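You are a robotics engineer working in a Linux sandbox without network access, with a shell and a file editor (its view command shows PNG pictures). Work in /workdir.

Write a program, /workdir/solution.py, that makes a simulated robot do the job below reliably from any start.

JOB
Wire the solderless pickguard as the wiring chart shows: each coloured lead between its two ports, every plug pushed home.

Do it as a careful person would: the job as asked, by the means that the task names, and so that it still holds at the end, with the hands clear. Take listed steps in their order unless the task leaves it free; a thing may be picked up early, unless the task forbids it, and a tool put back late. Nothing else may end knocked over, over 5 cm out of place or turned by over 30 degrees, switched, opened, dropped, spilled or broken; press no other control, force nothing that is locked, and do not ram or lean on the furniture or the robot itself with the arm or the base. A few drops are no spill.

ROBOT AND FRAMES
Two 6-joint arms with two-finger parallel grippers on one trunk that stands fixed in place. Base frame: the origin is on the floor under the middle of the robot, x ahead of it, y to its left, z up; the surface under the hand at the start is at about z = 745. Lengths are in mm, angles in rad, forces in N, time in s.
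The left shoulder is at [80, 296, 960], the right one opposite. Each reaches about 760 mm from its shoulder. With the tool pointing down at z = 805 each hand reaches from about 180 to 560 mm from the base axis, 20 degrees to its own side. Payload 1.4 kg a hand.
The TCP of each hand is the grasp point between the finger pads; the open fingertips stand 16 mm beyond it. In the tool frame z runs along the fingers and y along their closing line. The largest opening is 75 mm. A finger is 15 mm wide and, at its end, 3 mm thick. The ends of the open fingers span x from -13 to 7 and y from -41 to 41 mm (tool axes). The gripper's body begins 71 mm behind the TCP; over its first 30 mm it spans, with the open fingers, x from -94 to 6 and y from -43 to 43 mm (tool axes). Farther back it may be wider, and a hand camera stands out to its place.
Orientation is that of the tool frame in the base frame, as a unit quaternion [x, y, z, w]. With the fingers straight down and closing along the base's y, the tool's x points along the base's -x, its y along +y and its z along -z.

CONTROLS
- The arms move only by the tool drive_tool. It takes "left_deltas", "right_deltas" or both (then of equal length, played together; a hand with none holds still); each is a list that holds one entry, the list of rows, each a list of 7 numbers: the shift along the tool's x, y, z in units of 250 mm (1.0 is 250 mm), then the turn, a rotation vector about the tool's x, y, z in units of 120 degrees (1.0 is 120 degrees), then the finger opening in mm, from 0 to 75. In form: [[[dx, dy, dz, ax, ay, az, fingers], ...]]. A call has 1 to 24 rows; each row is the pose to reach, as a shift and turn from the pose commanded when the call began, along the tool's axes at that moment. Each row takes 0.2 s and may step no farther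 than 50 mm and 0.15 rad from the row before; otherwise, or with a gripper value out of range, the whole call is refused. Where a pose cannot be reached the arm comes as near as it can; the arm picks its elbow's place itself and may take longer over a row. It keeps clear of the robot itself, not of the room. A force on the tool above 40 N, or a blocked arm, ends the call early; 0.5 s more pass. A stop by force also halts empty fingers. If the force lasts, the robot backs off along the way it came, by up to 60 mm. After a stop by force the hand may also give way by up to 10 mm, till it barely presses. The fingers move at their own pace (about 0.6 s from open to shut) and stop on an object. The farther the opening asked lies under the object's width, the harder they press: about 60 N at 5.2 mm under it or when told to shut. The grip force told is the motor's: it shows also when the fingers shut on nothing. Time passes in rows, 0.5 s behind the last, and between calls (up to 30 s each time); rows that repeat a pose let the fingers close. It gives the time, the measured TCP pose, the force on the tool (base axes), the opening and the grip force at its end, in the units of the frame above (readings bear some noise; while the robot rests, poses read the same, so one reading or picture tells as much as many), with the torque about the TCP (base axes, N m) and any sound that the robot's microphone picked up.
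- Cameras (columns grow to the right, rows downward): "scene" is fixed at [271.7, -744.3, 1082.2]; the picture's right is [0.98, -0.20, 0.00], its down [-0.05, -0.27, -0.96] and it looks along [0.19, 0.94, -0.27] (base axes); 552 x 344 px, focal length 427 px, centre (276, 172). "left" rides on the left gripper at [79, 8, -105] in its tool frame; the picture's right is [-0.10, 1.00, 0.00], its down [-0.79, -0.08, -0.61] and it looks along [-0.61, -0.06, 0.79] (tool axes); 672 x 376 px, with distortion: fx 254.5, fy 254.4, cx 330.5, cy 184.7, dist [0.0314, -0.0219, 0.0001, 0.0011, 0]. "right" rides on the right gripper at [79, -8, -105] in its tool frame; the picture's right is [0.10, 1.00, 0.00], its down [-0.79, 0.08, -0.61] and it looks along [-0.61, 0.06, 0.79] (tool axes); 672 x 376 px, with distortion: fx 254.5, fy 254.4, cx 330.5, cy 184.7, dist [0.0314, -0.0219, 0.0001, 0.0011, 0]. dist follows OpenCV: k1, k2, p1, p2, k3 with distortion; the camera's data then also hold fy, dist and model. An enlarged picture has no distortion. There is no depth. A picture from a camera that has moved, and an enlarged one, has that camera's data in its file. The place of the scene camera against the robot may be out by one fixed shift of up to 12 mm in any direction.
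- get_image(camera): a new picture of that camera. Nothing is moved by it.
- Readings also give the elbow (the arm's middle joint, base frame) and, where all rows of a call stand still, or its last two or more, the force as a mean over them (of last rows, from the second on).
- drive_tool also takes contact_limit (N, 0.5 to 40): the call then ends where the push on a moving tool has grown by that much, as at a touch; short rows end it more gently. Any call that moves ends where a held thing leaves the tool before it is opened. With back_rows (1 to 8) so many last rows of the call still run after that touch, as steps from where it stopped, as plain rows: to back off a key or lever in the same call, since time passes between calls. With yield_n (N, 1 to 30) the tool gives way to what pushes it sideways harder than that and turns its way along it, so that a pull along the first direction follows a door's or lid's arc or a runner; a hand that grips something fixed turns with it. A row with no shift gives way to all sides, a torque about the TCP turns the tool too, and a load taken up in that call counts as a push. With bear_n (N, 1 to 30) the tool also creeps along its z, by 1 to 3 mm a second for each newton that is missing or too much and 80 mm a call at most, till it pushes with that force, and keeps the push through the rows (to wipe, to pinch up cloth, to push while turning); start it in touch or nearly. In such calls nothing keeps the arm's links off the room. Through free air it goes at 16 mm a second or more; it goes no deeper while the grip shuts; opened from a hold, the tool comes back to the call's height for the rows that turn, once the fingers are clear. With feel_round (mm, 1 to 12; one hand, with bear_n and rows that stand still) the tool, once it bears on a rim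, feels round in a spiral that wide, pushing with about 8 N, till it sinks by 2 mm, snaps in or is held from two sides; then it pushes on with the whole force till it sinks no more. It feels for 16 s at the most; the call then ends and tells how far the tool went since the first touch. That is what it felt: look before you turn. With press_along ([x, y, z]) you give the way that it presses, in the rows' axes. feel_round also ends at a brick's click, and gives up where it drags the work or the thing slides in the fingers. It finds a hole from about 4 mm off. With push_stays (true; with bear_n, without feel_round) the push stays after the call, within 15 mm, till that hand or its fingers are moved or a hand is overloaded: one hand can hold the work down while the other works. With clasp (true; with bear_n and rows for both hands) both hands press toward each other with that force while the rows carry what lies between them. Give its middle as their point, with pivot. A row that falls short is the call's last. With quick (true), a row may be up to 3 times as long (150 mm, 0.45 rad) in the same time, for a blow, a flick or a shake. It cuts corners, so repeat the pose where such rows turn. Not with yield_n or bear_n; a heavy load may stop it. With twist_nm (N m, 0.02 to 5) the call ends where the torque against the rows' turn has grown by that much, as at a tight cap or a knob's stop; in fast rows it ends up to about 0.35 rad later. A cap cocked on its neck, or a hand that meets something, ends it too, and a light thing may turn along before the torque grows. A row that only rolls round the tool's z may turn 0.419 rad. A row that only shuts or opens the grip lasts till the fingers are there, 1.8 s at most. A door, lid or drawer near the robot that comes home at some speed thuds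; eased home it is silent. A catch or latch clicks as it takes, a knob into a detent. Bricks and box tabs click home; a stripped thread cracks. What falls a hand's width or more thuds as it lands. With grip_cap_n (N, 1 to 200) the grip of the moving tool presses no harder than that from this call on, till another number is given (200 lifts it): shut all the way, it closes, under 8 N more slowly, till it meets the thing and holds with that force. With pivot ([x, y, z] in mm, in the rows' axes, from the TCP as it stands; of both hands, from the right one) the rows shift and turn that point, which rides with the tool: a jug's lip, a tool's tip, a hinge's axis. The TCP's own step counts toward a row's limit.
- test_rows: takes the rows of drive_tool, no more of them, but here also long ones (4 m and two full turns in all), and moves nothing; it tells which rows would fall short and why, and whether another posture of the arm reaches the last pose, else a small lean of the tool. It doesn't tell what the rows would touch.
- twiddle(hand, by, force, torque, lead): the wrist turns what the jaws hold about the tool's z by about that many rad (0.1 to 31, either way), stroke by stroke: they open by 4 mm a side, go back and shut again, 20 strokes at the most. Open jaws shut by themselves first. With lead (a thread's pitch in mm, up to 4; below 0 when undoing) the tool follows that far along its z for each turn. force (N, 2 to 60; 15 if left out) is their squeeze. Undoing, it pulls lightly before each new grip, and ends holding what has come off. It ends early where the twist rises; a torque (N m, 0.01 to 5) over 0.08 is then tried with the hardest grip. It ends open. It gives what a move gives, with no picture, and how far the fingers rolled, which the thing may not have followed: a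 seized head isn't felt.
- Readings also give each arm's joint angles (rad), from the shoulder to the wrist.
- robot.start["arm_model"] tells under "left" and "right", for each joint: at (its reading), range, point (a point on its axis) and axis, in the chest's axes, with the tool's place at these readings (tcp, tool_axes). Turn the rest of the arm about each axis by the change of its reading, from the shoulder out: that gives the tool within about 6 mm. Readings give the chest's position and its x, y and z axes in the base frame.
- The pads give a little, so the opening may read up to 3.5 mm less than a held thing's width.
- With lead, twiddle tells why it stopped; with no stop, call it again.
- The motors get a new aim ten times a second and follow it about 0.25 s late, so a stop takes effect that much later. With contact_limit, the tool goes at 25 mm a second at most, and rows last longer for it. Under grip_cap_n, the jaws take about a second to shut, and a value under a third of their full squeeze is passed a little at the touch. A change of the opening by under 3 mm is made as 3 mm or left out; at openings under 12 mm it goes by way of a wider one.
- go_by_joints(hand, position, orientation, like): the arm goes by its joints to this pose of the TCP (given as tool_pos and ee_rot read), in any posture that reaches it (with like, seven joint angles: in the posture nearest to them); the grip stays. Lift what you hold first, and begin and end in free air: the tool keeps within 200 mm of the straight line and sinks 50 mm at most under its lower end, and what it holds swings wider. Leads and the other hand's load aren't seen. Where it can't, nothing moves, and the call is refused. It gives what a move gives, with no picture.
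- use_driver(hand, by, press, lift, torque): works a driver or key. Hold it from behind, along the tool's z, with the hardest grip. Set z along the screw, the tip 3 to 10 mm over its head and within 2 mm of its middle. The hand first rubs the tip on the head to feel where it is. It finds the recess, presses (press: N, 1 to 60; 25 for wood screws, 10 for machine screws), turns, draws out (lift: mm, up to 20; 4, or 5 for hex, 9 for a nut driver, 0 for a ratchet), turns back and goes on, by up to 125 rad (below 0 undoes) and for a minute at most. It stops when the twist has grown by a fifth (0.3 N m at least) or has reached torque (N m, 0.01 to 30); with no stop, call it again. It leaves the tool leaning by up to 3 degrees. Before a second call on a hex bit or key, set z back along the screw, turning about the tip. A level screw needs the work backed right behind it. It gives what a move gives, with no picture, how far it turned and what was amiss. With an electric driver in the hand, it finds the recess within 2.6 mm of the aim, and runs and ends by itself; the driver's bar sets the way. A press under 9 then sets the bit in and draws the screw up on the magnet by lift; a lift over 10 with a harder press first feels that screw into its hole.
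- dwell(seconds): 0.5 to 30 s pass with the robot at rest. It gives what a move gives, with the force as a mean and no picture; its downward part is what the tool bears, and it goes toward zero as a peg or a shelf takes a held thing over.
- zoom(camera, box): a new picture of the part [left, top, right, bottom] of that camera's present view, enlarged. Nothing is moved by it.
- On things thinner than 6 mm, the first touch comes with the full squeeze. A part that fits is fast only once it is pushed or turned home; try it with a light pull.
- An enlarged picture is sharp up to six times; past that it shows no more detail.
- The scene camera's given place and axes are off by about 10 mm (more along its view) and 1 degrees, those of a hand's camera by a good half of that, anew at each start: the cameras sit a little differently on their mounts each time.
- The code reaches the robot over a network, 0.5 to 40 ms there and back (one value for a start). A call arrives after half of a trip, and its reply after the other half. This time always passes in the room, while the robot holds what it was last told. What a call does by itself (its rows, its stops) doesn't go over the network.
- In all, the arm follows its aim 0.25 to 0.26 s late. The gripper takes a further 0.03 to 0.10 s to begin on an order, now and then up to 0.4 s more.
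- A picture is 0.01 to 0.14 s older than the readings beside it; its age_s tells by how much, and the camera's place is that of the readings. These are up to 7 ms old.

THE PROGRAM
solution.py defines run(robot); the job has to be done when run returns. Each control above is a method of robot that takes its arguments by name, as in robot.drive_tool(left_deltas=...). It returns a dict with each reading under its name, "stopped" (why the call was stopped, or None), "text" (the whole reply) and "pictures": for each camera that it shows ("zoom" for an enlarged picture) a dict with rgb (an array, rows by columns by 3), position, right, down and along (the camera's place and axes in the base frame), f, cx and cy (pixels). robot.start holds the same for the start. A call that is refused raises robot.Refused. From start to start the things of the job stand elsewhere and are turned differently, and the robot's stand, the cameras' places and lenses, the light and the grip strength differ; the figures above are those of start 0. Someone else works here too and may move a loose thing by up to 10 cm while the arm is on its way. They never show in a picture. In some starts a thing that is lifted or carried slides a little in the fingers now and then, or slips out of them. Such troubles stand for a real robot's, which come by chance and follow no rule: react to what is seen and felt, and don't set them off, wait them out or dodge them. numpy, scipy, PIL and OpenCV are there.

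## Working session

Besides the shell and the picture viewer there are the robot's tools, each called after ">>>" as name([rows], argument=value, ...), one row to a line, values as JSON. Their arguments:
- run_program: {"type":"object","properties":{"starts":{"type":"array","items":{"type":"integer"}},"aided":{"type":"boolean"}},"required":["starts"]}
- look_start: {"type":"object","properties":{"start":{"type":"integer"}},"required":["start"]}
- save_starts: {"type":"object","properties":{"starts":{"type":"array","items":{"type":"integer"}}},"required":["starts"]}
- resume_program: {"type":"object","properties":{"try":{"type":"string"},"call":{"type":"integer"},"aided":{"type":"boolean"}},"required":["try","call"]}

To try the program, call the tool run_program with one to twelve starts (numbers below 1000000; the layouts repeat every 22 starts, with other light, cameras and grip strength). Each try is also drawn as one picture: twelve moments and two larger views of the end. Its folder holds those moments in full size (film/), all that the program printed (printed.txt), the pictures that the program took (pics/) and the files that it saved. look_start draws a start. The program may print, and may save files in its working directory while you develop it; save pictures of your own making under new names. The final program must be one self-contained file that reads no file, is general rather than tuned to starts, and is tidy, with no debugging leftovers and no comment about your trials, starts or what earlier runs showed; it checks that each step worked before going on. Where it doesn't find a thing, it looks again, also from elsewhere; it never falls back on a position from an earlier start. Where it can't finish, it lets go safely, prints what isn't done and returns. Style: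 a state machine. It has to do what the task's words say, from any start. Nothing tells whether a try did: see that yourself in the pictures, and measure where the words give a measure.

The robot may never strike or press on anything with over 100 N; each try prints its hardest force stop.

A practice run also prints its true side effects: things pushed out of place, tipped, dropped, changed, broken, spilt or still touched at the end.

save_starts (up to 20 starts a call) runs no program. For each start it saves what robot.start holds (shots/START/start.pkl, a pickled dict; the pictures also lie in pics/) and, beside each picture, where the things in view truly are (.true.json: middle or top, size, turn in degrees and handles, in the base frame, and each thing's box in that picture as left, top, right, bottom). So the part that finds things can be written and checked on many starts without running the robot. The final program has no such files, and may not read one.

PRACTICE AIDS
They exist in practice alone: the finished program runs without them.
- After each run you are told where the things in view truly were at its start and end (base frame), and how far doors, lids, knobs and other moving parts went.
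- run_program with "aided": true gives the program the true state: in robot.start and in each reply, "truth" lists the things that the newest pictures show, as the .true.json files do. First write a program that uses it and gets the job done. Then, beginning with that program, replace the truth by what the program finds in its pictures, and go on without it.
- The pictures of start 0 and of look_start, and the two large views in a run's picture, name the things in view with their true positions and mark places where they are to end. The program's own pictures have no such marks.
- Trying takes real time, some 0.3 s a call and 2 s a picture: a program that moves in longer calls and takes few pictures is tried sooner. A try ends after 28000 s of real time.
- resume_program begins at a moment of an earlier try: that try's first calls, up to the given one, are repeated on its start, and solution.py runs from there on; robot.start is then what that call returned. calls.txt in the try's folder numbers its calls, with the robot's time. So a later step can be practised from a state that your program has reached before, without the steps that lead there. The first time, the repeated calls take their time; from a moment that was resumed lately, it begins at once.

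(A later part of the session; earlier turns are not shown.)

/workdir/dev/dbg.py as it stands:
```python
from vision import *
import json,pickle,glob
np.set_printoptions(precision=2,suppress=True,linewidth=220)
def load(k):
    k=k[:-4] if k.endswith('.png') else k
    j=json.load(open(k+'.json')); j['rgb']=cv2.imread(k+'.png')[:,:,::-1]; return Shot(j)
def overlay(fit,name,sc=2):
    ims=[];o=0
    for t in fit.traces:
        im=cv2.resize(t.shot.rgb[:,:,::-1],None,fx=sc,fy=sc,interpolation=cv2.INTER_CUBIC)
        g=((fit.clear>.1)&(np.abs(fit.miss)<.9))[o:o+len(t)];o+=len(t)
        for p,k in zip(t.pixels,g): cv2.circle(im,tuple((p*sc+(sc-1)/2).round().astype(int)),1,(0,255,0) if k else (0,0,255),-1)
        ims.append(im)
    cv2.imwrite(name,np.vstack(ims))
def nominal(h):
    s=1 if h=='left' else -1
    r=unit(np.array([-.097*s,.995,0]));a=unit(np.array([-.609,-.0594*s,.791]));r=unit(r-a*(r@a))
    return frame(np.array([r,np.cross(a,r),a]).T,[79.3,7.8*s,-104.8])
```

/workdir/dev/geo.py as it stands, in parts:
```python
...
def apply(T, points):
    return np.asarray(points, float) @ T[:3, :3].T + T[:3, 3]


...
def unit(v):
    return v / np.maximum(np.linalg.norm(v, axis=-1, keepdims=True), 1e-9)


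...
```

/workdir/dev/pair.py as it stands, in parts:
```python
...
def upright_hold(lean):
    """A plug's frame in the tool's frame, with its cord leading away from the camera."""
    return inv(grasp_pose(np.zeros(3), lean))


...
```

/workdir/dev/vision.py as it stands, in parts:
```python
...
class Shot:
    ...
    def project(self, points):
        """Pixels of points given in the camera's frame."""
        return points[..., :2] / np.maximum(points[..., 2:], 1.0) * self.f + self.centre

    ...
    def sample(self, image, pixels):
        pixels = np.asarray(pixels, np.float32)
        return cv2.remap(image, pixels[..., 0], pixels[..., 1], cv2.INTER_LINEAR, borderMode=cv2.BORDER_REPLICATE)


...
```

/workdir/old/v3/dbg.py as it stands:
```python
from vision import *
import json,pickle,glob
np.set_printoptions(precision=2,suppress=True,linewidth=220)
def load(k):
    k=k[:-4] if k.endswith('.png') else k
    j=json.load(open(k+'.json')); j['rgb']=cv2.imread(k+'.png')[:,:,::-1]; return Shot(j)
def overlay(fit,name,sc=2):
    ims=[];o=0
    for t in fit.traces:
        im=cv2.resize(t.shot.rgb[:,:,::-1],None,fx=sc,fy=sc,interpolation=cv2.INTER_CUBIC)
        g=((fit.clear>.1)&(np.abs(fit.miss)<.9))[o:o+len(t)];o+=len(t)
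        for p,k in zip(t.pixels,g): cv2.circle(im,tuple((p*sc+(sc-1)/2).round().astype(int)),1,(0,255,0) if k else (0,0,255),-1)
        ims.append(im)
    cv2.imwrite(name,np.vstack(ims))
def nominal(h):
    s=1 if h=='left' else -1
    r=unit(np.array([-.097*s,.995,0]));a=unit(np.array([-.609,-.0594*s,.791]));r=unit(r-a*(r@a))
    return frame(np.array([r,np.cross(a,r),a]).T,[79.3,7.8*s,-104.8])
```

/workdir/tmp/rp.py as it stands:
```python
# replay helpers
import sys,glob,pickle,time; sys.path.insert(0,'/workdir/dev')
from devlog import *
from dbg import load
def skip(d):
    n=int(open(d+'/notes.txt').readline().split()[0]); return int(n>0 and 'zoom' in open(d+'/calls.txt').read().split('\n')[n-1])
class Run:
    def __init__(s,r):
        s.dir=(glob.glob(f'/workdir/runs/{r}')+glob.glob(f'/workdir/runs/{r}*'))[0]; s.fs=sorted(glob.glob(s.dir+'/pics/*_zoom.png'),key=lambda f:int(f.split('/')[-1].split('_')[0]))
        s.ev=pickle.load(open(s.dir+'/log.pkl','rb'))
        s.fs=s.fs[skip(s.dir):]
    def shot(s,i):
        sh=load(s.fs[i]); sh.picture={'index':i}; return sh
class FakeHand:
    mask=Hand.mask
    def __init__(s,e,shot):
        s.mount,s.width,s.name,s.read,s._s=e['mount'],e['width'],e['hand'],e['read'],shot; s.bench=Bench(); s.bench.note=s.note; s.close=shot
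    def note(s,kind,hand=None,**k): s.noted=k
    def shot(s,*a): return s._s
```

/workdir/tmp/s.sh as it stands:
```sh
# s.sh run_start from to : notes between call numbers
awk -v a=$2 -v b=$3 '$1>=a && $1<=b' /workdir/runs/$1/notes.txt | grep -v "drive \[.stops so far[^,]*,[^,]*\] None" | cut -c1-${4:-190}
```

View /workdir/tmp/m.png

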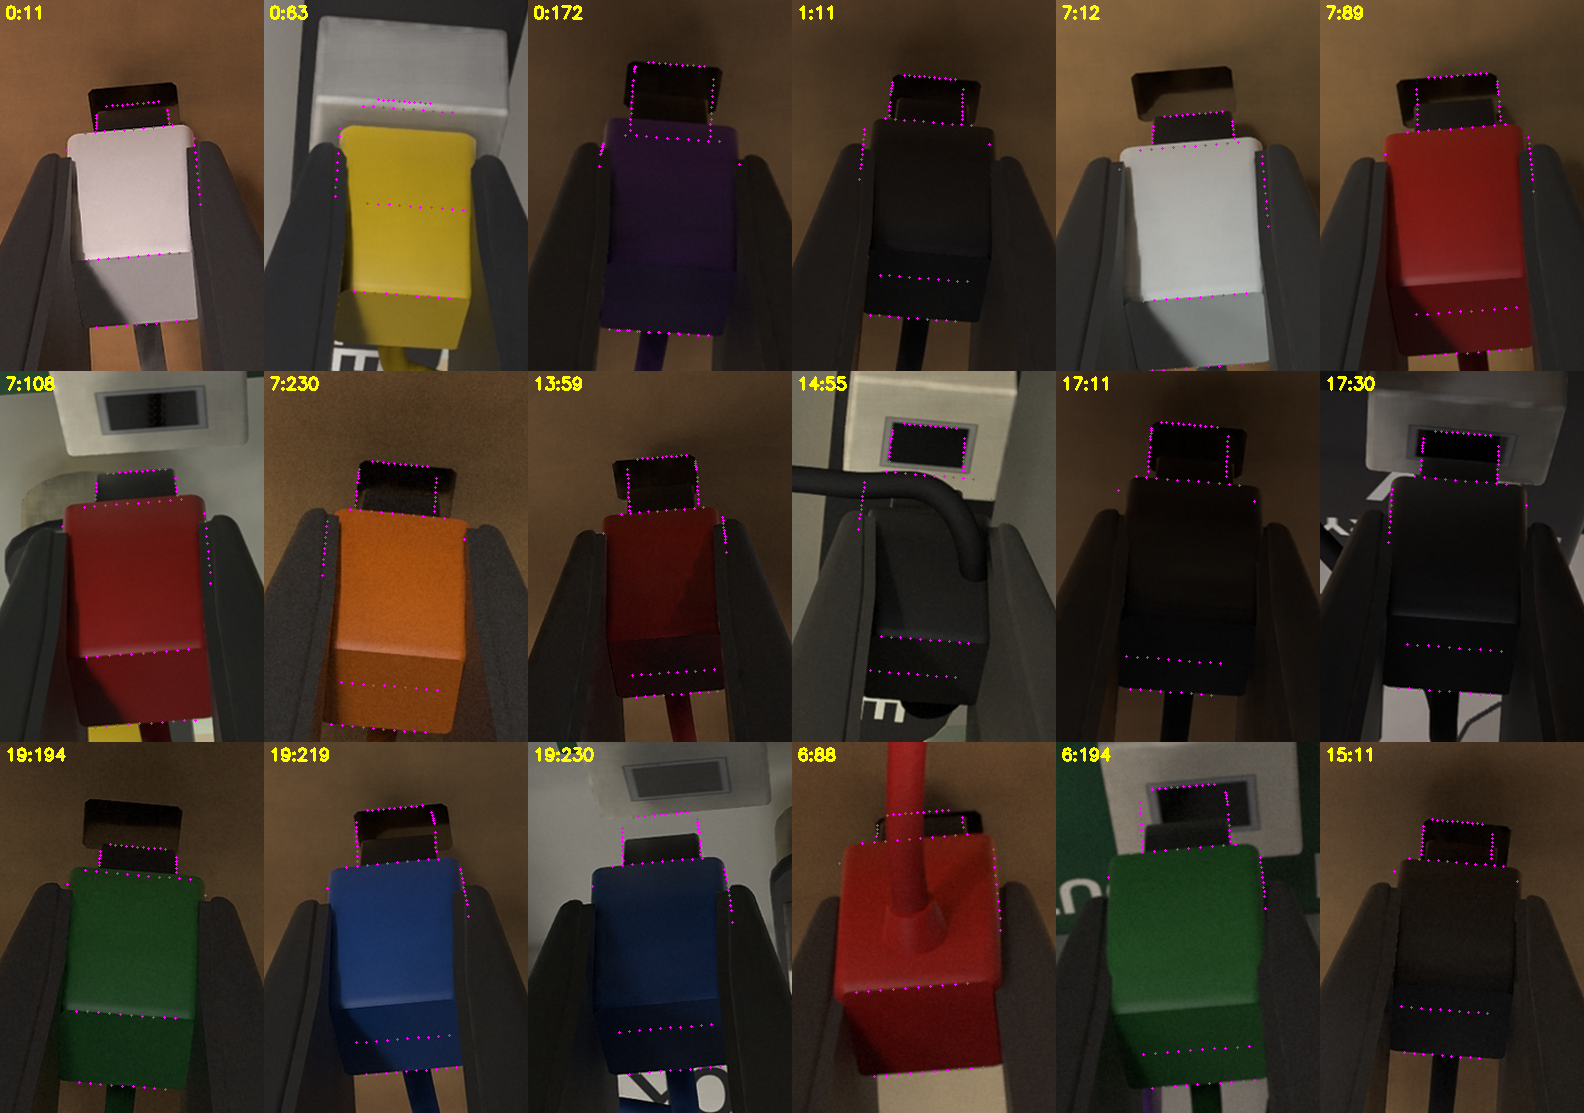

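```bash
cd /workdir/tmp; cat > tr.py <<'E'
from rp import *
RUN=sys.argv[1]
for st in sys.argv[2:]:
    R=Run(f'{RUN}_start{st}'); notes=open(R.dir+'/notes.txt').read().split('\n')
    states=[(int(l.split()[0]),l.split()[3],l.split()[4]) for l in notes if '=====' in l]
    print('####',st); last={}; lines={}
    for e in R.ev:
        h=e.get('hand')
        if e['kind'] in('standing','hanging') and h in lines: print(lines.pop(h))
        if e['kind']!='held' or not e['pics']: continue
        col=[s for s in states if s[0]<e['n']][-1][2]
        sh=R.shot(e['pics'][0]); cam=inv(upright_hold(12))@e['mount']
        # strips in tool frame
        hold=upright_hold(12); m=inv(e['mount']); c=apply(hold,(0,0,9)); los=unit((c-e['mount'][:3,3])*(1,0,1)); ac=np.cross((0,1,0),los)
        a=np.arange(-18,18,0.1); ys=np.r_[-3.8:-2.2:.3,2.4:4:.3]
        P=c+a[:,None,None]*ac+ys[None,:,None]*np.array([0,1,0]); px=sh.project(apply(m,P)); v=np.median(sh.sample(sh.smooth,px),1)
        ch=(v+3)/(v+3).sum(1,keepdims=True); c0=np.median(ch[150:210],0); b0=np.median(v[150:210].sum(1))
        inn=(np.linalg.norm(ch-c0,axis=1)<(0.09 if col not in('white','black') else 0.035))&(np.abs(np.log((v.sum(1)+5)/(b0+5)))<0.9)
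        k=180
        lo=k
        while lo>3 and inn[lo-4:lo].any(): lo-=1
        hi=k
        while hi<355 and inn[hi+1:hi+5].any(): hi+=1
        if h not in lines: lines[h]=f'{h[0]} {col:6s} n{e["n"]} z{e["pics"][0]}:'
        lines[h]+=f' {a[lo]:.1f}/{a[hi]:.1f}' if len(lines[h])<170 else ''
    for l in lines.values(): print(l)
E
python tr.py 024 0 3 5 6 7 13 15 19 | grep -v -E "white|black"
```

```text
#### 0
l yellow n112 z50: -3.2/8.0 -7.8/7.7 -5.4/7.0
r yellow n125 z55: -6.0/8.5 -10.3/8.6 -10.3/8.5
r red    n185 z81: -4.0/8.5 -3.0/8.7 -2.9/8.6
l red    n172 z76: -1.5/9.6 -1.2/9.4 -1.2/7.9
r orange n334 z142: -2.1/9.9 -2.0/9.8 -2.0/9.8 -2.0/9.8 -2.0/9.8
l orange n349 z148: -2.8/9.2 -1.8/9.2 -1.9/9.1
r purple n404 z172: -9.1/9.2 -9.0/9.2 -3.7/5.9 -7.7/11.6 -8.7/15.5 -12.6/17.5 -12.2/17.5 -17.7/17.5 -17.7/17.5 -3.2/9.4 -17.7/17.5 -11.5/17.5 -17.7/17.5 -17.7/17.5 -17.7/17.5
l purple n417 z177: -10.1/8.0 -10.1/7.8 -10.1/7.8
r green  n548 z238: -8.2/10.2 -8.3/10.1 -8.2/10.0 -2.2/10.1 -2.2/10.1 -2.2/10.1 -2.2/10.0 -2.2/10.1 -2.2/10.0 -2.2/9.9 -2.2/10.1 -2.2/9.9 -2.2/10.1 -2.2/10.1 -2.2/10.1 -2.2/9.9
l green  n561 z243: -4.0/8.0 -3.2/8.0 -3.3/7.8
#### 3
l yellow n136 z61: -8.8/9.3 -8.6/9.1 -8.6/9.0
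l yellow n195 z86: -3.0/8.6 -3.0/8.6 -3.0/8.4
r yellow n149 z66: -5.2/9.6 -10.7/9.8 -8.6/9.7
r red    n234 z103: -3.4/10.3 -2.3/9.1 -2.4/10.3
l red    n223 z99: -3.6/7.6 -3.5/7.5 -3.5/6.4
r orange n379 z164: -3.2/8.8 -3.2/8.7 -3.1/8.6
l orange n392 z169: -6.4/8.2 -3.0/8.4 -3.0/8.3
r purple n439 z189: -9.0/9.3 -9.2/9.3 -9.2/9.2 -9.3/9.2 -9.3/9.3 -9.3/9.2 -7.9/13.0 -5.7/16.7 -17.7/7.6 -6.2/13.5
l purple n454 z195: -8.5/9.9 -8.5/9.8 -8.5/9.7
l green  n594 z248: -6.6/10.0 -8.3/10.1 -8.5/9.9
r green  n583 z244: -8.6/9.6 -8.6/9.7 -8.6/9.7 -8.6/9.6
l blue   n642 z270: -8.2/9.4 -1.7/9.6 -1.6/9.5
r blue   n653 z274: -9.0/9.6 -2.7/9.7 -2.7/9.6 -2.7/9.4
#### 5
r orange n136 z63: -2.9/8.6 -3.7/8.3 -3.8/8.4 -3.9/7.9
r orange n209 z94: -1.9/9.2 -3.0/9.3 -3.0/9.4
l orange n147 z67: -4.4/10.9 -3.2/9.4 -3.2/11.1
r purple n235 z106: -10.3/8.1 -10.1/8.0 -10.2/8.0
r purple n419 z186: -7.7/10.6 -7.7/10.6 -7.7/10.5
l purple n254 z114: -10.0/8.6 -9.8/8.6 -9.8/8.6 -9.8/8.6 -9.8/8.6 -9.8/8.6 -10.2/8.6 -12.1/8.6 -9.8/8.6 -11.2/8.6 -11.6/8.6 -10.2/8.6 -10.4/8.6 -11.0/8.6 -11.0/8.6 -11.1/8.5
l green  n460 z204: -5.0/10.4 -8.8/10.5 -8.8/10.5 -8.8/10.5 -8.8/10.5 -8.8/10.5 -8.8/10.5 -8.8/10.5 -8.8/10.5 -8.8/10.5 -8.8/10.5 -8.8/10.5 -8.8/10.5 -8.8/10.5
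r green  n445 z198: -1.8/9.9 -1.8/10.0 -1.8/9.8
l yellow n623 z273: -5.2/9.5 -2.2/9.6 -2.2/9.4 -2.2/9.3
r yellow n634 z277: -8.4/9.2 -2.3/9.2 -2.3/9.2
l red    n684 z300: -2.1/9.7 -1.8/2.9 -1.8/2.8 -1.8/2.8 -1.8/2.7 -1.8/2.7
r red    n703 z308: -4.0/7.5 -3.0/8.1 -2.9/8.1
r blue   n773 z339: -10.5/7.5 -4.0/7.3 -3.9/7.4 -4.0/7.3
l blue   n760 z334: -5.7/7.4 -4.1/7.5 -4.1/7.5 -4.2/7.3
#### 6
l yellow n112 z52: -9.8/8.5 -9.4/8.5 -9.5/8.4
r yellow n125 z57: -4.7/9.6 -9.0/9.8 -8.8/9.7 -8.9/9.7 -9.0/9.7
l red    n189 z88: 0.0/10.8
r orange n323 z132: -3.4/8.4 -3.4/8.2 -3.3/8.2
l orange n336 z137: -4.0/8.6 -2.9/8.7 -3.0/8.5
r purple n385 z159: -7.6/10.4 -7.7/10.6 -7.7/10.5
l purple n398 z164: -10.4/8.3 -10.3/8.2 -10.3/8.0
r green  n444 z184: -7.9/10.3
l green  n455 z188: -4.7/10.1 -8.5/10.2 -8.6/9.6 -2.4/10.1 -4.6/10.0 -4.1/9.5 -3.8/9.9 -3.8/9.7 -8.5/10.1 -8.5/10.0 -8.5/10.0 -8.5/10.1
#### 7
l yellow n109 z49: -8.4/10.1 -8.2/10.0 -8.2/10.0
l yellow n171 z76: -3.2/8.8 -3.2/8.8 -3.2/8.7
r yellow n120 z53: -5.3/9.5 -1.6/9.8 -1.6/9.8 -1.6/9.6
r red    n212 z94: -4.2/9.0 -1.8/9.7 -1.8/9.6 -1.8/9.6
l red    n199 z89: -3.0/8.5 -3.2/7.0 -3.0/8.4 -3.0/8.1
r orange n512 z230: -4.0/7.0
#### 13
l yellow n82 z35: -8.1/10.3 -7.8/10.4 -8.0/10.1
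r yellow n93 z39: -2.3/9.5 -8.4/9.7 -8.4/9.6
r red    n154 z65: -3.0/8.3 -2.0/8.9 -1.9/8.2
l red    n139 z59: -4.6/8.1 -4.7/5.0 -3.9/8.1 -3.8/7.4
r orange n278 z119: -9.7/8.6 -2.5/8.3 -2.5/8.2
l orange n291 z124: -3.6/9.4 -2.7/9.4 -2.7/9.3
#### 15
r orange n123 z58: -4.3/7.9 -3.3/7.8 -3.3/7.7
l orange n136 z63: -5.3/8.7 -4.1/8.8 -4.1/8.6
r purple n185 z85: -10.1/8.0 -10.1/8.3 -10.0/8.2
l purple n202 z92: -8.3/10.0 -8.4/10.0 -8.3/10.0 -8.4/9.8
l green  n261 z118: -3.2/10.9 -0.8/11.0 -0.7/10.9
r green  n250 z114: -10.3/7.8 -3.3/8.0 -3.3/7.8
l yellow n365 z163: -9.2/9.0 -2.5/9.0 -2.5/8.9
r yellow n382 z170: -2.6/9.7 -8.3/9.8 -1.6/9.7 -8.3/9.9 -8.3/9.7
l red    n441 z196: -3.9/7.5 -3.4/7.3 -3.5/6.2
r red    n456 z202: -3.3/8.0 -2.3/8.5 -2.4/8.4
r blue   n518 z229: -9.0/9.1 -2.4/9.0 -2.4/8.8
l blue   n503 z223: -4.8/5.9 -3.9/7.4 -3.9/7.4 -3.9/7.4 -3.9/7.3
#### 19
l yellow n108 z49: -4.5/7.5 -4.4/7.5 -4.4/7.4
l yellow n174 z76: -1.8/10.1 -7.2/10.0 -8.1/9.9
r yellow n121 z54: -3.4/8.9 -2.7/9.0 -2.6/9.0
r red    n215 z94: -3.3/10.6 -2.3/8.0 -2.2/10.7
l red    n200 z88: -2.6/9.9 -1.6/9.8 -1.6/9.4
r orange n328 z143: -2.9/8.5 -2.8/8.4 -2.8/8.4
l orange n343 z149: -2.4/10.3 -1.3/10.5 -1.3/10.4
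r purple n388 z169: -9.2/8.9 -9.3/9.1 -9.3/9.0
l purple n401 z174: -8.5/10.2 -8.4/10.2 -8.4/10.0
l green  n459 z198: -5.9/10.6 -7.9/10.6 -8.0/10.4
r green  n448 z194: -3.3/8.3 -3.2/8.4 -3.2/8.2
l blue   n507 z219: -2.4/9.2 -5.6/7.6 -7.4/7.9 -7.7/7.8 -5.4/9.3 -5.6/8.6
r blue   n520 z224: -8.9/9.5 -2.3/9.5 -2.3/9.2
```

```bash
cd /workdir/tmp; ./s.sh 024_start13 324 345; ./s.sh 024_start4 20 45 | grep -v " fix"; ./s.sh 024_start4 255 320| grep -v " fix";  ./s.sh 024_start6 185 196| grep -v " fix"; ./s.sh 024_start17 425 436; ./s.sh 024_start7 510 530;  ./s.sh 024_start1 283 330 | grep -v " fix"
```

```text
325 t426.5 ===== CHOOSE orange ['TREBLE OUT', 'BASS'] real 1057 cpu 22
325 t426.5 ===== TAKE purple ['VOLUME OUT', 'JACK SIG'] real 1057 cpu 22
327 t428.8 r   fix [ -82.34 -319.07  139.25] jump [ 0.26 -0.59  0.5 ] 0.4 deg share 0.83 1142 [139] w 23.7
330 t430.3 r   fix [ -84.15 -318.31   55.48] jump [-0.2   0.91  0.32] 0.0 deg share 0.80 603 [140, 141] w 23.7
330 t430.3 r     standing ('purple', 1, 'rack -80 -319') [ -78.04 -313.2    15.72] up [8.28 3.17] yaw -16 share 0.21 178 [141]
333 t431.3 r   fix [ -87.86 -318.91   68.15] jump [ 0.33 -0.28 -0.76] 0.2 deg share 0.78 755 [142, 143] w 23.7
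333 t431.3 r     standing ('purple', 1, 'rack -80 -319') [ -78.99 -317.58   14.12] up [0.68 0.46] yaw 0 share 0.11 179 [143]
333 t431.3 ===== TAKE purple ['VOLUME OUT', 'JACK SIG'] real 1067 cpu 23
335 t433.9 r   fix [  74.87 -317.01  145.3 ] jump [-2.58  2.03  3.99] 1.1 deg share 0.79 344 [144] w 23.7
338 t435.4 r   fix [  76.38 -319.48   57.21] jump [-2.34 -0.65  1.97] 1.0 deg share 0.71 290 [145, 146] w 23.7
338 t435.4 r     standing ('purple', -1, 'rack +80 -319') [  80.94 -318.45   14.65] up [-5.35  0.83] yaw 179 share 0.26 179 [146]
341 t436.4 r   fix [  71.52 -317.49   66.74] jump [ 0.34  0.99 -0.78] 0.2 deg share 0.71 352 [147, 148] w 23.7
341 t436.4 r     standing ('purple', -1, 'rack +80 -319') [  81.21 -318.17   14.1 ] up [-0.51  0.43] yaw 180 share 0.26 179 [148]
341 t436.4 ===== TAKE purple ['VOLUME OUT', 'JACK SIG'] real 1077 cpu 24
341 t436.4 ===== FETCH purple ['VOLUME OUT', 'JACK SIG'] real 1077 cpu 24
343 t438.7 l      OVERVIEW pics=[149]
345 t441.7 r      OVERVIEW pics=[150]
345 t441.7 END real 1084 cpu 24
21 t17.9 r     held  [ 1.53  0.12 20.69] up [-11.   0.] yaw -180 share 0.55 120 [11]
21 t17.9 ===== LIFT black ['SELECTOR M', 'BRIDGE'] real 57 cpu 3
23 t23.7 ===== CATCH black ['SELECTOR M', 'BRIDGE'] real 72 cpu 3
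26 t31.9 l     hanging  [ -4.48  29.04 105.05] up [-13.92  -6.81] yaw -178 share 0.33 246 [12]
26 t31.9 !!!!! TROUBLE the black plug is not seen hanging from its cord
27 t31.9 SCENE 13
27 t31.9 ===== RECOVER black ['SELECTOR M', 'BRIDGE'] real 96 cpu 4
32 t41.8 ===== LIFT black ['SELECTOR M', 'BRIDGE'] real 109 cpu 4
32 t41.8 ===== CATCH black ['SELECTOR M', 'BRIDGE'] real 109 cpu 4
35 t46.3 l     hanging  [ -5.51  29.27 105.96] up [ -7.76 -12.07] yaw -179 share 0.72 238 [14]
37 t48.7 l     hanging  [ 2.29  1.56 48.19] up [-10.99  -0.23] yaw -179 share 0.68 248 [15]
39 t49.9 l     hanging  [ 7.26  1.67 20.71] up [-12.51  -0.05] yaw -180 share 0.71 254 [16]
41 t51.9 l     hanging  [ 3.48  0.62 19.74] up [-12.25   0.43] yaw -180 share 0.70 256 [17]
43 t53.3 l     held  [ 3.02  0.06 19.43] up [-11.75   0.16] yaw 180 share 0.60 109 [18]
44 t56.6 ===== LOWER black ['SELECTOR M', 'BRIDGE'] real 141 cpu 5
257 t292.5 r     held  [ 3.43 -0.13 20.9 ] up [-11.12   0.03] yaw 180 share 0.69 120 [111]
257 t292.5 ===== LIFT orange ['SELECTOR M', 'VOLUME TONE'] real 781 cpu 18
259 t298.2 ===== CATCH orange ['SELECTOR M', 'VOLUME TONE'] real 790 cpu 18
262 t306.5 l     hanging  [ 28.36 -51.37 102.37] up [-17.88  -0.82] yaw -175 share 0.88 243 [112]
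264 t308.9 l     hanging  [ 16.23 -61.28  33.05] up [-17.34   9.85] yaw -173 share 0.67 253 [113]
266 t310.1 l     hanging  [  9.34 -56.27  11.14] up [-16.18   9.72] yaw -180 share 0.66 257 [114]
268 t312.3 l     hanging  [ 10.02 -48.79  -2.26] up [-18.74  17.31] yaw -175 share 0.74 261 [115]
270 t314.7 l     hanging  [ 13.62 -35.64  -5.73] up [ 0.82 25.4 ] yaw 176 share 0.56 163 [116]
272 t316.9 !!!!! TROUBLE the orange plug is not seen hanging from its cord
273 t316.9 SCENE 118
273 t316.9 ===== RECOVER orange ['SELECTOR M', 'VOLUME TONE'] real 822 cpu 20
278 t325.1 ===== LIFT orange ['SELECTOR M', 'VOLUME TONE'] real 833 cpu 20
278 t325.1 ===== CATCH orange ['SELECTOR M', 'VOLUME TONE'] real 833 cpu 20
281 t329.6 l     hanging  [ 22.77 -16.94 147.71] up [-14.55 -17.22] yaw 178 share 0.82 248 [119]
283 t332.5 l     hanging  [ 11.2  -24.88  52.86] up [-13.66   1.73] yaw -177 share 0.78 238 [120]
285 t333.7 l     hanging  [  9.78 -22.43  32.61] up [-9.46  3.25] yaw -178 share 0.82 193 [121]
287 t335.9 l     hanging  [ 11.96 -20.98  30.71] up [-2.73  4.49] yaw -178 share 0.64 187 [122]
289 t338.4 l     hanging  [ -0.21 -16.38  35.06] up [ 1.7  -0.46] yaw 179 share 0.77 192 [123]
291 t340.8 l     hanging  [-1.77 -8.11 14.69] up [ 1.97 -3.64] yaw 179 share 0.02 210 [124]
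291 t340.8 !!!!! TROUBLE the orange plug is not seen hanging from its cord
292 t340.8 SCENE 125
292 t340.8 ===== RECOVER orange ['SELECTOR M', 'VOLUME TONE'] real 860 cpu 21
297 t349.5 ===== LIFT orange ['SELECTOR M', 'VOLUME TONE'] real 868 cpu 21
297 t349.5 ===== CATCH orange ['SELECTOR M', 'VOLUME TONE'] real 868 cpu 21
300 t354.0 l     hanging  [ 18.94  11.12 147.62] up [-12.79 -21.08] yaw 179 share 0.87 236 [126]
302 t357.1 l     hanging  [10.29 -0.68 47.49] up [-12.09  -0.25] yaw -177 share 0.73 247 [127]
304 t358.3 l     hanging  [ 5.01 -4.02 19.63] up [-11.42   0.35] yaw -179 share 0.83 253 [128]
306 t360.5 l     hanging  [ 4.14 -3.38 18.62] up [-11.18   0.82] yaw -178 share 0.83 254 [129]
308 t362.7 l     hanging  [ 3.19  0.74 20.78] up [-10.96   0.74] yaw -178 share 0.85 253 [130]
310 t364.1 l     held  [ 2.75 -0.03 20.55] up [-11.17   0.08] yaw -180 share 0.73 109 [131]
311 t367.3 ===== LOWER orange ['SELECTOR M', 'VOLUME TONE'] real 893 cpu 22
316 t372.3 ===== SEAT orange ['SELECTOR M', 'VOLUME TONE'] real 908 cpu 22
189 t220.7 l      slid? was=20.0 now=68.0 sh=0.6
189 t220.7 l     held  [ 6.28 -0.11 17.24] up [-8.24  0.04] yaw -0 share 0.60 113 [88]
189 t220.7 ===== LIFT red ['SELECTOR B', 'BRIDGE'] real 628 cpu 14
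191 t226.7 ===== CATCH red ['SELECTOR B', 'BRIDGE'] real 639 cpu 14
194 t234.2 r     hanging  [-41.57  -7.86 125.46] up [-7.52 38.21] yaw 176 share 0.28 270 [89]
194 t234.2 !!!!! TROUBLE the red plug is not seen hanging from its cord
195 t234.2 SCENE 90
195 t234.2 ===== RECOVER red ['SELECTOR B', 'BRIDGE'] real 657 cpu 15
427 t489.5 r     hanging  [17.5  29.66 65.25] up [-11.27   7.09] yaw 177 share 0.62 239 [193]
429 t491.9 r     hanging  [10.76 45.91  2.02] up [-15.62  -5.84] yaw 178 share 0.71 257 [194]
431 t493.0 r     hanging  [  6.11  39.99 -16.97] up [-7.82 -5.65] yaw 177 share 0.65 158 [195]
433 t494.9 r     hanging  [  2.24  41.05 -18.6 ] up [-9.61 -6.43] yaw 179 share 0.65 139 [196]
435 t497.3 !!!!! TROUBLE the white plug is not seen hanging from its cord
436 t497.3 SCENE 198
436 t497.3 END real 1129 cpu 30
512 t610.6 r   fix [ -83.13 -205.85   41.7 ] jump [-0.28 -0.58 -0.74] 0.1 deg share 0.86 798 [229, 230] w 10.8
512 t610.6 r      slid? was=35.0 now=82.0 sh=0.69
512 t610.6 r     held  [ 1.01 -0.38 21.57] up [-27.53   0.08] yaw 180 share 0.69 118 [230]
512 t610.6 ===== LIFT orange ['TREBLE OUT', 'BASS'] real 1420 cpu 52
514 t616.7 ===== CATCH orange ['TREBLE OUT', 'BASS'] real 1428 cpu 52
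517 t625.2 l     hanging  [ 16.95 -46.76 104.02] up [-18.39 -13.98] yaw -178 share 0.76 260 [231]
519 t628.2 l     hanging  [ -7.29 -66.19 -29.43] up [-12.73  13.59] yaw -171 share 0.84 148 [232]
521 t629.5 !!!!! TROUBLE the orange plug is not seen hanging from its cord
522 t629.5 SCENE 234
522 t629.5 ===== RECOVER orange ['TREBLE OUT', 'BASS'] real 1449 cpu 53
526 t635.5 l drive ['left hand out of reach, approached as far as the arm can: row 2 (row 2: the arm is stretched; short by 16.0 mm and 0.017 rad)'] None F [ 3.1 -2.3  0.1] w 23.8
527 t636.6 ===== LIFT orange ['TREBLE OUT', 'BASS'] real 1457 cpu 53
527 t636.6 ===== CATCH orange ['TREBLE OUT', 'BASS'] real 1457 cpu 53
529 t640.0 l drive ["left hand out of reach, approached as far as the arm can: row 8 (row 8: the arm can't take that pose from this posture; short by 25.0 mm and 0.105 rad)", 'stops so far: 
529 t640.0 !!!!! TROUBLE the left hand was stopped: stopped in row 9 (left hand): the arm was blocked; the commanded pose is now the measured one
530 t640.0 SCENE 235
530 t640.0 END real 1463 cpu 53
283 t282.6 !!!!! TROUBLE the black plug does not go into TREBLE IN
284 t282.6 SCENE 120
284 t282.6 ===== RECOVER black ['TREBLE IN', 'JACK 9V'] real 849 cpu 17
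290 t291.6 ===== CHOOSE black ['TREBLE IN', 'JACK 9V'] real 857 cpu 17
290 t291.6 ===== TAKE black ['TREBLE IN', 'JACK 9V'] real 857 cpu 17
296 t296.9 r     standing ('black', 1, 'JACK 9V') [  21.71 -134.01   56.99] up [0.46 0.26] yaw 2 share 0.81 179 [123]
300 t302.4 r drive ['heard: pop'] None F [-0.5  1.3 -0.6] w 10.8
302 t302.4 r     held  [ 2.07  0.07 20.22] up [-10.7    0.15] yaw 180 share 0.67 116 [126]
302 t302.4 ===== LIFT black ['TREBLE IN', 'JACK 9V'] real 875 cpu 18
304 t307.3 ===== CATCH black ['TREBLE IN', 'JACK 9V'] real 882 cpu 18
307 t315.1 l     hanging  [39.65  8.01 97.  ] up [ -3.49 -30.16] yaw 165 share 0.82 238 [127]
309 t318.7 l     hanging  [ 72.45  14.77 -50.32] up [-19.76   2.86] yaw 177 share 0.15 225 [128]
309 t318.7 !!!!! TROUBLE the black plug is not seen hanging from its cord
310 t318.7 SCENE 129
310 t318.7 ===== RECOVER black ['TREBLE IN', 'JACK 9V'] real 900 cpu 19
314 t324.9 l drive ['left hand out of reach, approached as far as the arm can: row 2 (row 2: the arm is stretched; short by 23.0 mm and 0.0 rad)'] None F [-0.3  0.9 -0.6] w 23.5
315 t326.0 ===== LIFT black ['TREBLE IN', 'JACK 9V'] real 912 cpu 19
315 t326.0 ===== CATCH black ['TREBLE IN', 'JACK 9V'] real 912 cpu 19
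317 t327.9 l drive ['left hand out of reach, approached as far as the arm can: row 3 (row 3: the arm is stretched; short by 20.0 mm and 0.07 rad)'] None F [-0.4  0.2  1.4] w 49.5
318 t327.9 !!!!! TROUBLE the black plug is not seen hanging from its cord
319 t327.9 SCENE 131
319 t327.9 ===== RECOVER black ['TREBLE IN', 'JACK 9V'] real 918 cpu 19
322 t331.1 l drive ['left hand out of reach, approached as far as the arm can: row 1 (row 1: the arm is stretched; short by 8.0 mm and 0.017 rad)'] None F [0.7 0.2 0.5] w 23.5
323 t331.9 l drive ['left hand out of reach, approached as far as the arm can: row 1 (row 1: the arm is stretched; short by 9.0 mm and 0.017 rad)'] None F [ 0.1 -1.3 -0.2] w 23.5
324 t332.7 l drive ['left hand out of reach, approached as far as the arm can: row 1 (row 1: the arm is stretched; short by 37.0 mm and 0.0 rad)'] None F [-0.4 -1.   0.2] w 23.5
325 t333.8 ===== LIFT black ['TREBLE IN', 'JACK 9V'] real 924 cpu 19
325 t333.8 ===== CATCH black ['TREBLE IN', 'JACK 9V'] real 924 cpu 19
327 t335.4 l drive ['left hand out of reach, approached as far as the arm can: row 2 (row 2: the arm is stretched; short by 29.0 mm and 0.105 rad)'] None F [ 0.4 -1.1  1.3] w 49.5
328 t335.4 !!!!! TROUBLE the black plug is not seen hanging from its cord
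329 t335.4 SCENE 133
329 t335.4 ===== RECOVER black ['TREBLE IN', 'JACK 9V'] real 927 cpu 19
```

```bash
cd /workdir/tmp; python mo.py 3 0.8 1 13:141,143,146,148,150 4:12,13,118 6:89,90 7:234 1:129
```

```text
(no output)
```

View /workdir/tmp/m.png

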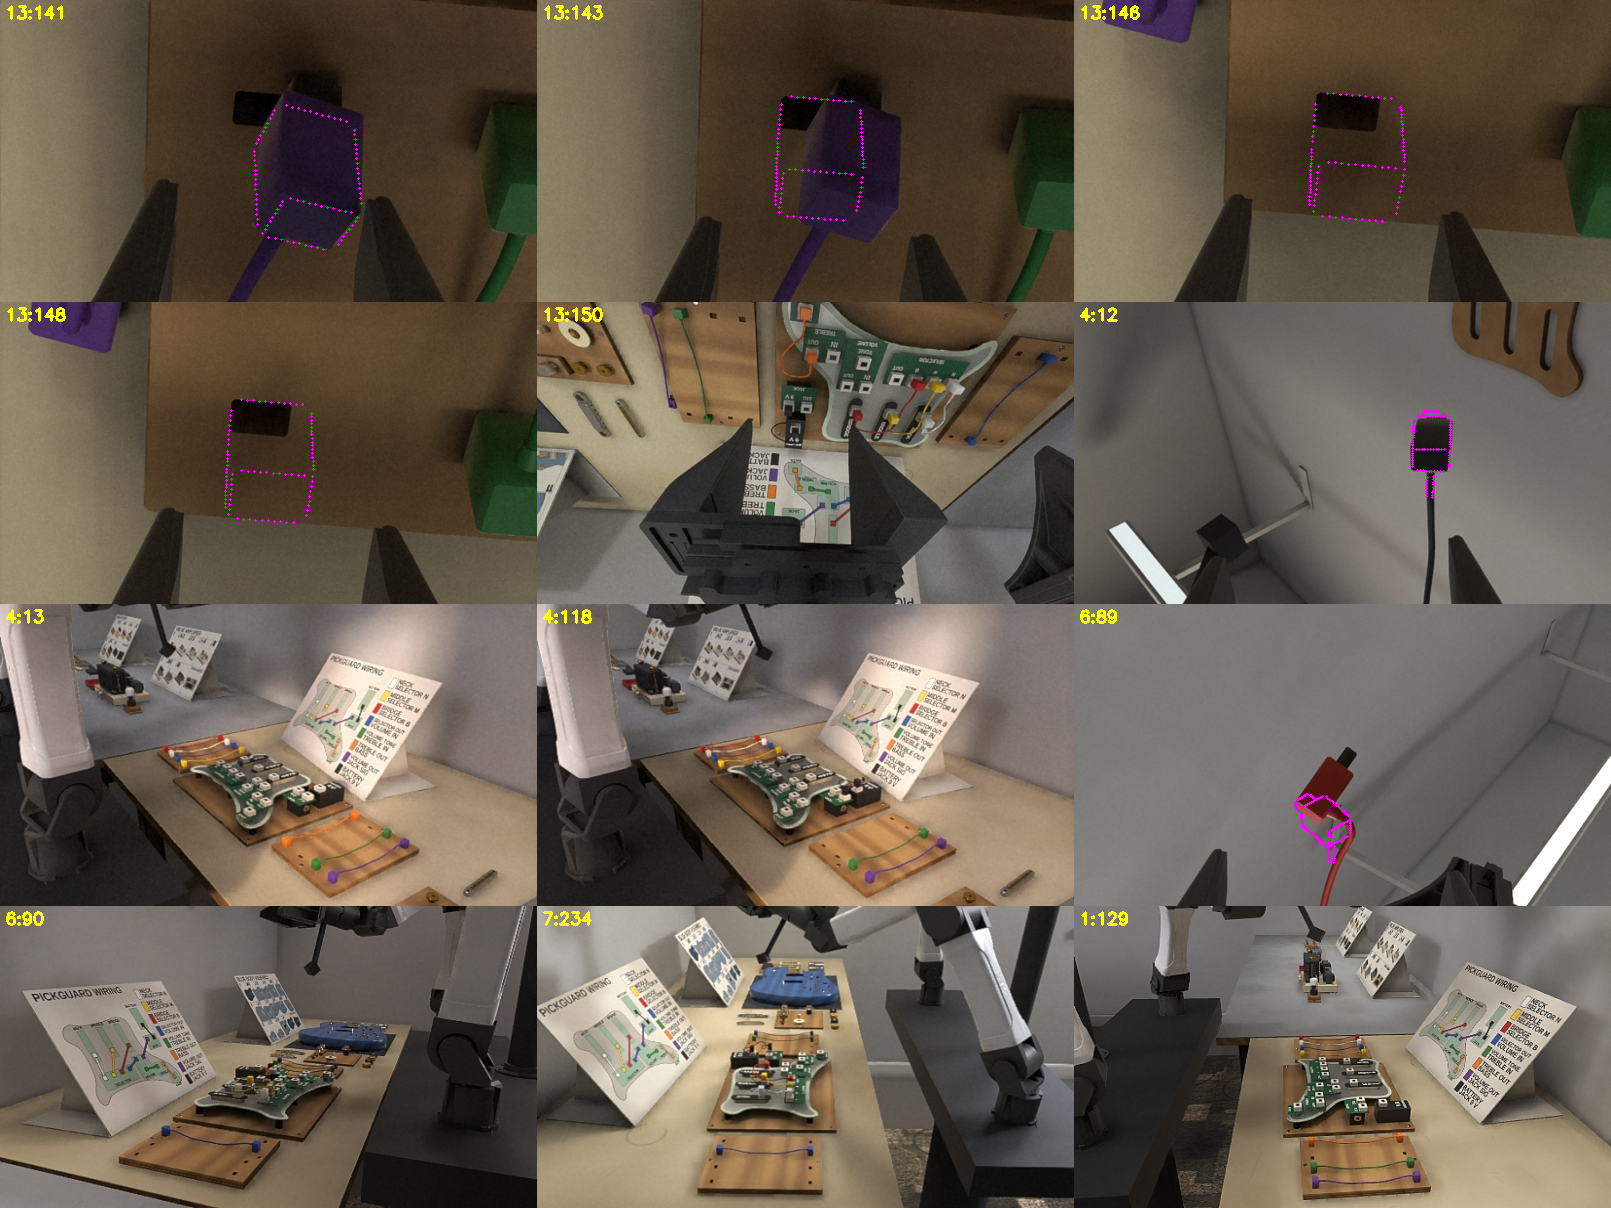

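```bash
cd /workdir/tmp; cat > hg.py <<'E'
from rp import *
for a in sys.argv[1:]:
    r,lo,hi=a.split(':'); R=Run(r); print(a)
    for e in R.ev:
        if e['kind']=='hanging' and int(lo)<=e['n']<=int(hi):
            print(e['n'],'read',e['read'][:3,3],'pose',e['pose'][:3,3],'z',e['pose'][:3,2],'q',e['joints'],'plugW',(e['pose']@e['frame'])[:3,3],'plugR',(e['read']@e['frame'])[:3,3])
E
python hg.py 024_start4:259:310 024_start17:420:436 024_start7:514:530 024_start1:304:310 024_start4:23:45; sed -n 259,266p ../runs/024_start4/calls.txt | cut -c1-300;  python mo.py 3 0.8 1 4:112,113,114,119,120,126 17:193,194,195
```

```text
024_start4:259:310
262 read [ 465.9    2.4 1172. ] pose [-15.17 107.79 431.86] z [ 0.72 -0.61  0.33] q [ 0.59  0.02  2.14 -0.91  1.46  0.04] plugW [ 28.96  -0.97 443.94] plugR [ 512.56 -105.84 1177.31]
264 read [ 509.9  -32.2 1181.3] pose [ 30.14  72.56 441.38] z [ 0.82 -0.48  0.32] q [ 0.68  0.21  1.87 -0.82  1.72 -0.03] plugW [ 28.48   1.1  442.76] plugR [ 510.06 -103.53 1176.5 ]
266 read [ 527.5  -48.3 1186.1] pose [ 48.09  56.31 446.06] z [ 0.81 -0.49  0.32] q [ 0.68  0.29  1.75 -0.77  1.7  -0.08] plugW [ 29.32   1.37 443.54] plugR [ 510.25 -103.26 1178.44]
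268 read [ 528.2  -55.8 1188.3] pose [ 49.35  48.45 448.54] z [ 0.88 -0.34  0.34] q [ 0.76  0.34  1.69 -0.81  1.93 -0.09] plugW [ 30.47   2.49 444.29] plugR [ 510.58 -101.66 1179.76]
270 read [ 521.7  -66.6 1188.9] pose [ 43.39  37.4  449.28] z [ 0.92 -0.23  0.33] q [ 0.82  0.39  1.62 -0.81  2.11 -0.11] plugW [ 31.19   1.79 440.78] plugR [ 510.35 -101.56 1177.15]
281 read [ 424.     6.  1161.3] pose [-57.44 111.86 420.39] z [ 0.62 -0.73  0.3 ] q [ 0.59 -0.11  2.27 -0.88  1.3  -0.04] plugW [ 26.   -11.39 442.05] plugR [ 509.44 -116.58 1178.54]
283 read [ 470.2  -65.9 1176.9] pose [ -9.26  38.68 436.34] z [ 0.84 -0.47  0.28] q [ 0.83  0.18  1.88 -0.77  1.88 -0.13] plugW [ 25.26  -9.47 441.62] plugR [ 505.69 -113.6  1178.71]
285 read [ 493.8  -79.3 1183.3] pose [ 14.72  25.06 442.74] z [ 0.84 -0.47  0.27] q [ 0.81  0.27  1.73 -0.7   1.86 -0.16] plugW [ 33.29 -11.24 442.46] plugR [ 513.17 -115.05 1180.26]
287 read [ 502.9  -87.1 1185.6] pose [ 24.    17.12 445.14] z [ 0.84 -0.45  0.28] q [ 0.81  0.32  1.67 -0.7   1.88 -0.15] plugW [ 42.72 -17.09 442.83] plugR [ 522.44 -120.57 1180.66]
289 read [ 507.9 -104.7 1178.4] pose [ 29.16  -0.54 437.97] z [ 0.85 -0.46  0.27] q [ 0.83  0.39  1.6  -0.68  1.9  -0.16] plugW [ 51.01 -30.86 448.04] plugR [ 530.21 -135.35 1186.19]
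291 read [ 514.1 -121.2 1186.5] pose [ 35.68 -17.45 446.08] z [ 0.85 -0.46  0.27] q [ 0.85  0.45  1.48 -0.62  1.91 -0.16] plugW [ 43.85 -31.01 451.92] plugR [ 522.46 -135.07 1191.27]
300 read [ 408.7  -11.3 1160. ] pose [-72.7   94.58 418.83] z [ 0.59 -0.76  0.27] q [ 0.64 -0.12  2.26 -0.83  1.3  -0.04] plugW [ 26.29 -14.92 440.84] plugR [ 508.92 -120.06 1180.  ]
302 read [ 464.1  -91.6 1179.3] pose [-15.16  12.74 438.64] z [ 0.83 -0.49  0.26] q [ 0.88  0.23  1.79 -0.7   1.91 -0.12] plugW [ 26.17 -12.73 440.98] plugR [ 505.87 -116.42 1180.39]
304 read [ 491.  -101.3 1181.4] pose [ 12.09   2.87 440.77] z [ 0.84 -0.48  0.25] q [ 0.85  0.32  1.66 -0.65  1.89 -0.16] plugW [ 27.58 -10.78 440.97] plugR [ 506.76 -114.63 1180.76]
306 read [ 491.6 -102.7 1181. ] pose [ 12.79   1.37 440.41] z [ 0.84 -0.47  0.25] q [ 0.85  0.33  1.65 -0.65  1.9  -0.15] plugW [ 27.7  -10.97 441.17] plugR [ 506.74 -114.79 1181.  ]
308 read [ 487.3 -105.7 1179.8] pose [  8.45  -1.63 439.16] z [ 0.84 -0.48  0.25] q [ 0.86  0.33  1.65 -0.64  1.91 -0.15] plugW [ 27.01 -11.32 441.17] plugR [ 506.01 -115.2  1181.36]
024_start17:420:436
427 read [ 463.1   56.  1179.3] pose [ 83.74  60.74 444.12] z [0.6  0.76 0.27] q [ 0.64  0.13  1.92 -0.74  1.33  0.13] plugW [101.56 132.32 445.75] plugR [ 481.45  127.46 1180.48]
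429 read [ 505.3   88.  1187.8] pose [125.97  93.29 452.33] z [0.72 0.62 0.3 ] q [ 0.72  0.31  1.7  -0.72  1.6   0.03] plugW [ 99.83 131.52 443.25] plugR [ 479.13  126.47 1179.85]
431 read [ 518.9  104.9 1187.6] pose [139.79 110.34 451.92] z [0.7  0.66 0.26] q [ 0.71  0.38  1.56 -0.62  1.55  0.03] plugW [101.73 129.47 441.42] plugR [ 480.66  124.37 1178.49]
433 read [ 519.8  105.3 1183. ] pose [140.74 110.79 447.36] z [0.73 0.63 0.26] q [ 0.73  0.39  1.57 -0.64  1.61  0.02] plugW [100.77 130.58 440.55] plugR [ 479.78  125.44 1177.63]
024_start7:514:530
517 read [ 465.6  -36.5 1144.9] pose [-29.13 -78.5  425.74] z [ 0.63 -0.69  0.36] q [ 0.63  0.13  2.09 -0.94  1.39  0.1 ] plugW [   4.98 -186.38  447.89] plugR [ 502.54 -144.68 1159.91]
519 read [ 551.8  -92.5 1163.6] pose [  59.03 -135.05  443.1 ] z [ 0.86 -0.37  0.34] q [ 0.77  0.5   1.5  -0.71  1.93 -0.05] plugW [   4.07 -182.8   443.77] plugR [ 497.51 -140.95 1166.1 ]
024_start1:304:310
307 read [ 387.1  -44.5 1194.7] pose [-83.94 -42.97 455.6 ] z [ 0.58 -0.76  0.28] q [ 0.75 -0.13  2.15 -0.73  1.37 -0.04] plugW [ -11.2  -118.22  446.08] plugR [ 457.01 -122.29 1184.39]
309 read [ 479.7 -108.7 1277.4] pose [   2.95 -108.15  533.79] z [ 0.86 -0.15  0.49] q [ 0.94  0.45  1.42 -0.95  2.2  -0.02] plugW [  -7.79 -120.04  445.8 ] plugR [ 469.03 -121.38 1189.51]
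024_start4:23:45
26 read [ 422.9  -41.6 1165.4] pose [-54.84  63.35 434.72] z [ 0.59 -0.79  0.2 ] q [ 0.67 -0.03  2.06 -0.62  1.29 -0.03] plugW [ 29.56  -1.08 459.68] plugR [ 506.23 -108.13 1188.37]
35 read [ 423.2  -40.6 1166.6] pose [-54.53  64.36 435.89] z [ 0.59 -0.78  0.2 ] q [ 0.67 -0.04  2.05 -0.61  1.3  -0.04] plugW [ 30.87  -0.02 461.92] plugR [ 507.48 -107.18 1190.64]
37 read [ 469.7  -72.7 1180. ] pose [ -7.54  32.56 449.31] z [ 0.72 -0.64  0.26] q [ 0.75  0.16  1.85 -0.66  1.58 -0.1 ] plugW [ 28.86   2.6  459.7 ] plugR [ 505.97 -103.37 1188.56]
39 read [ 489.2  -89.2 1190.8] pose [ 12.    16.26 460.13] z [ 0.72 -0.63  0.29] q [ 0.75  0.26  1.72 -0.65  1.58 -0.11] plugW [ 29.66   3.16 459.13] plugR [ 506.99 -102.05 1189.08]
41 read [ 491.7  -88.5 1187.6] pose [ 14.59  16.9  456.93] z [ 0.73 -0.62  0.28] q [ 0.75  0.26  1.72 -0.66  1.59 -0.11] plugW [ 30.14   4.44 459.2 ] plugR [ 507.28 -101.03 1189.13]
259 298.2 s drive_tool
260 302.6 s drive_tool
261 306.5 s drive_tool
262 306.5 s zoom
263 308.9 s drive_tool
264 308.9 s zoom
265 310.1 s drive_tool
266 310.2 s zoom
```

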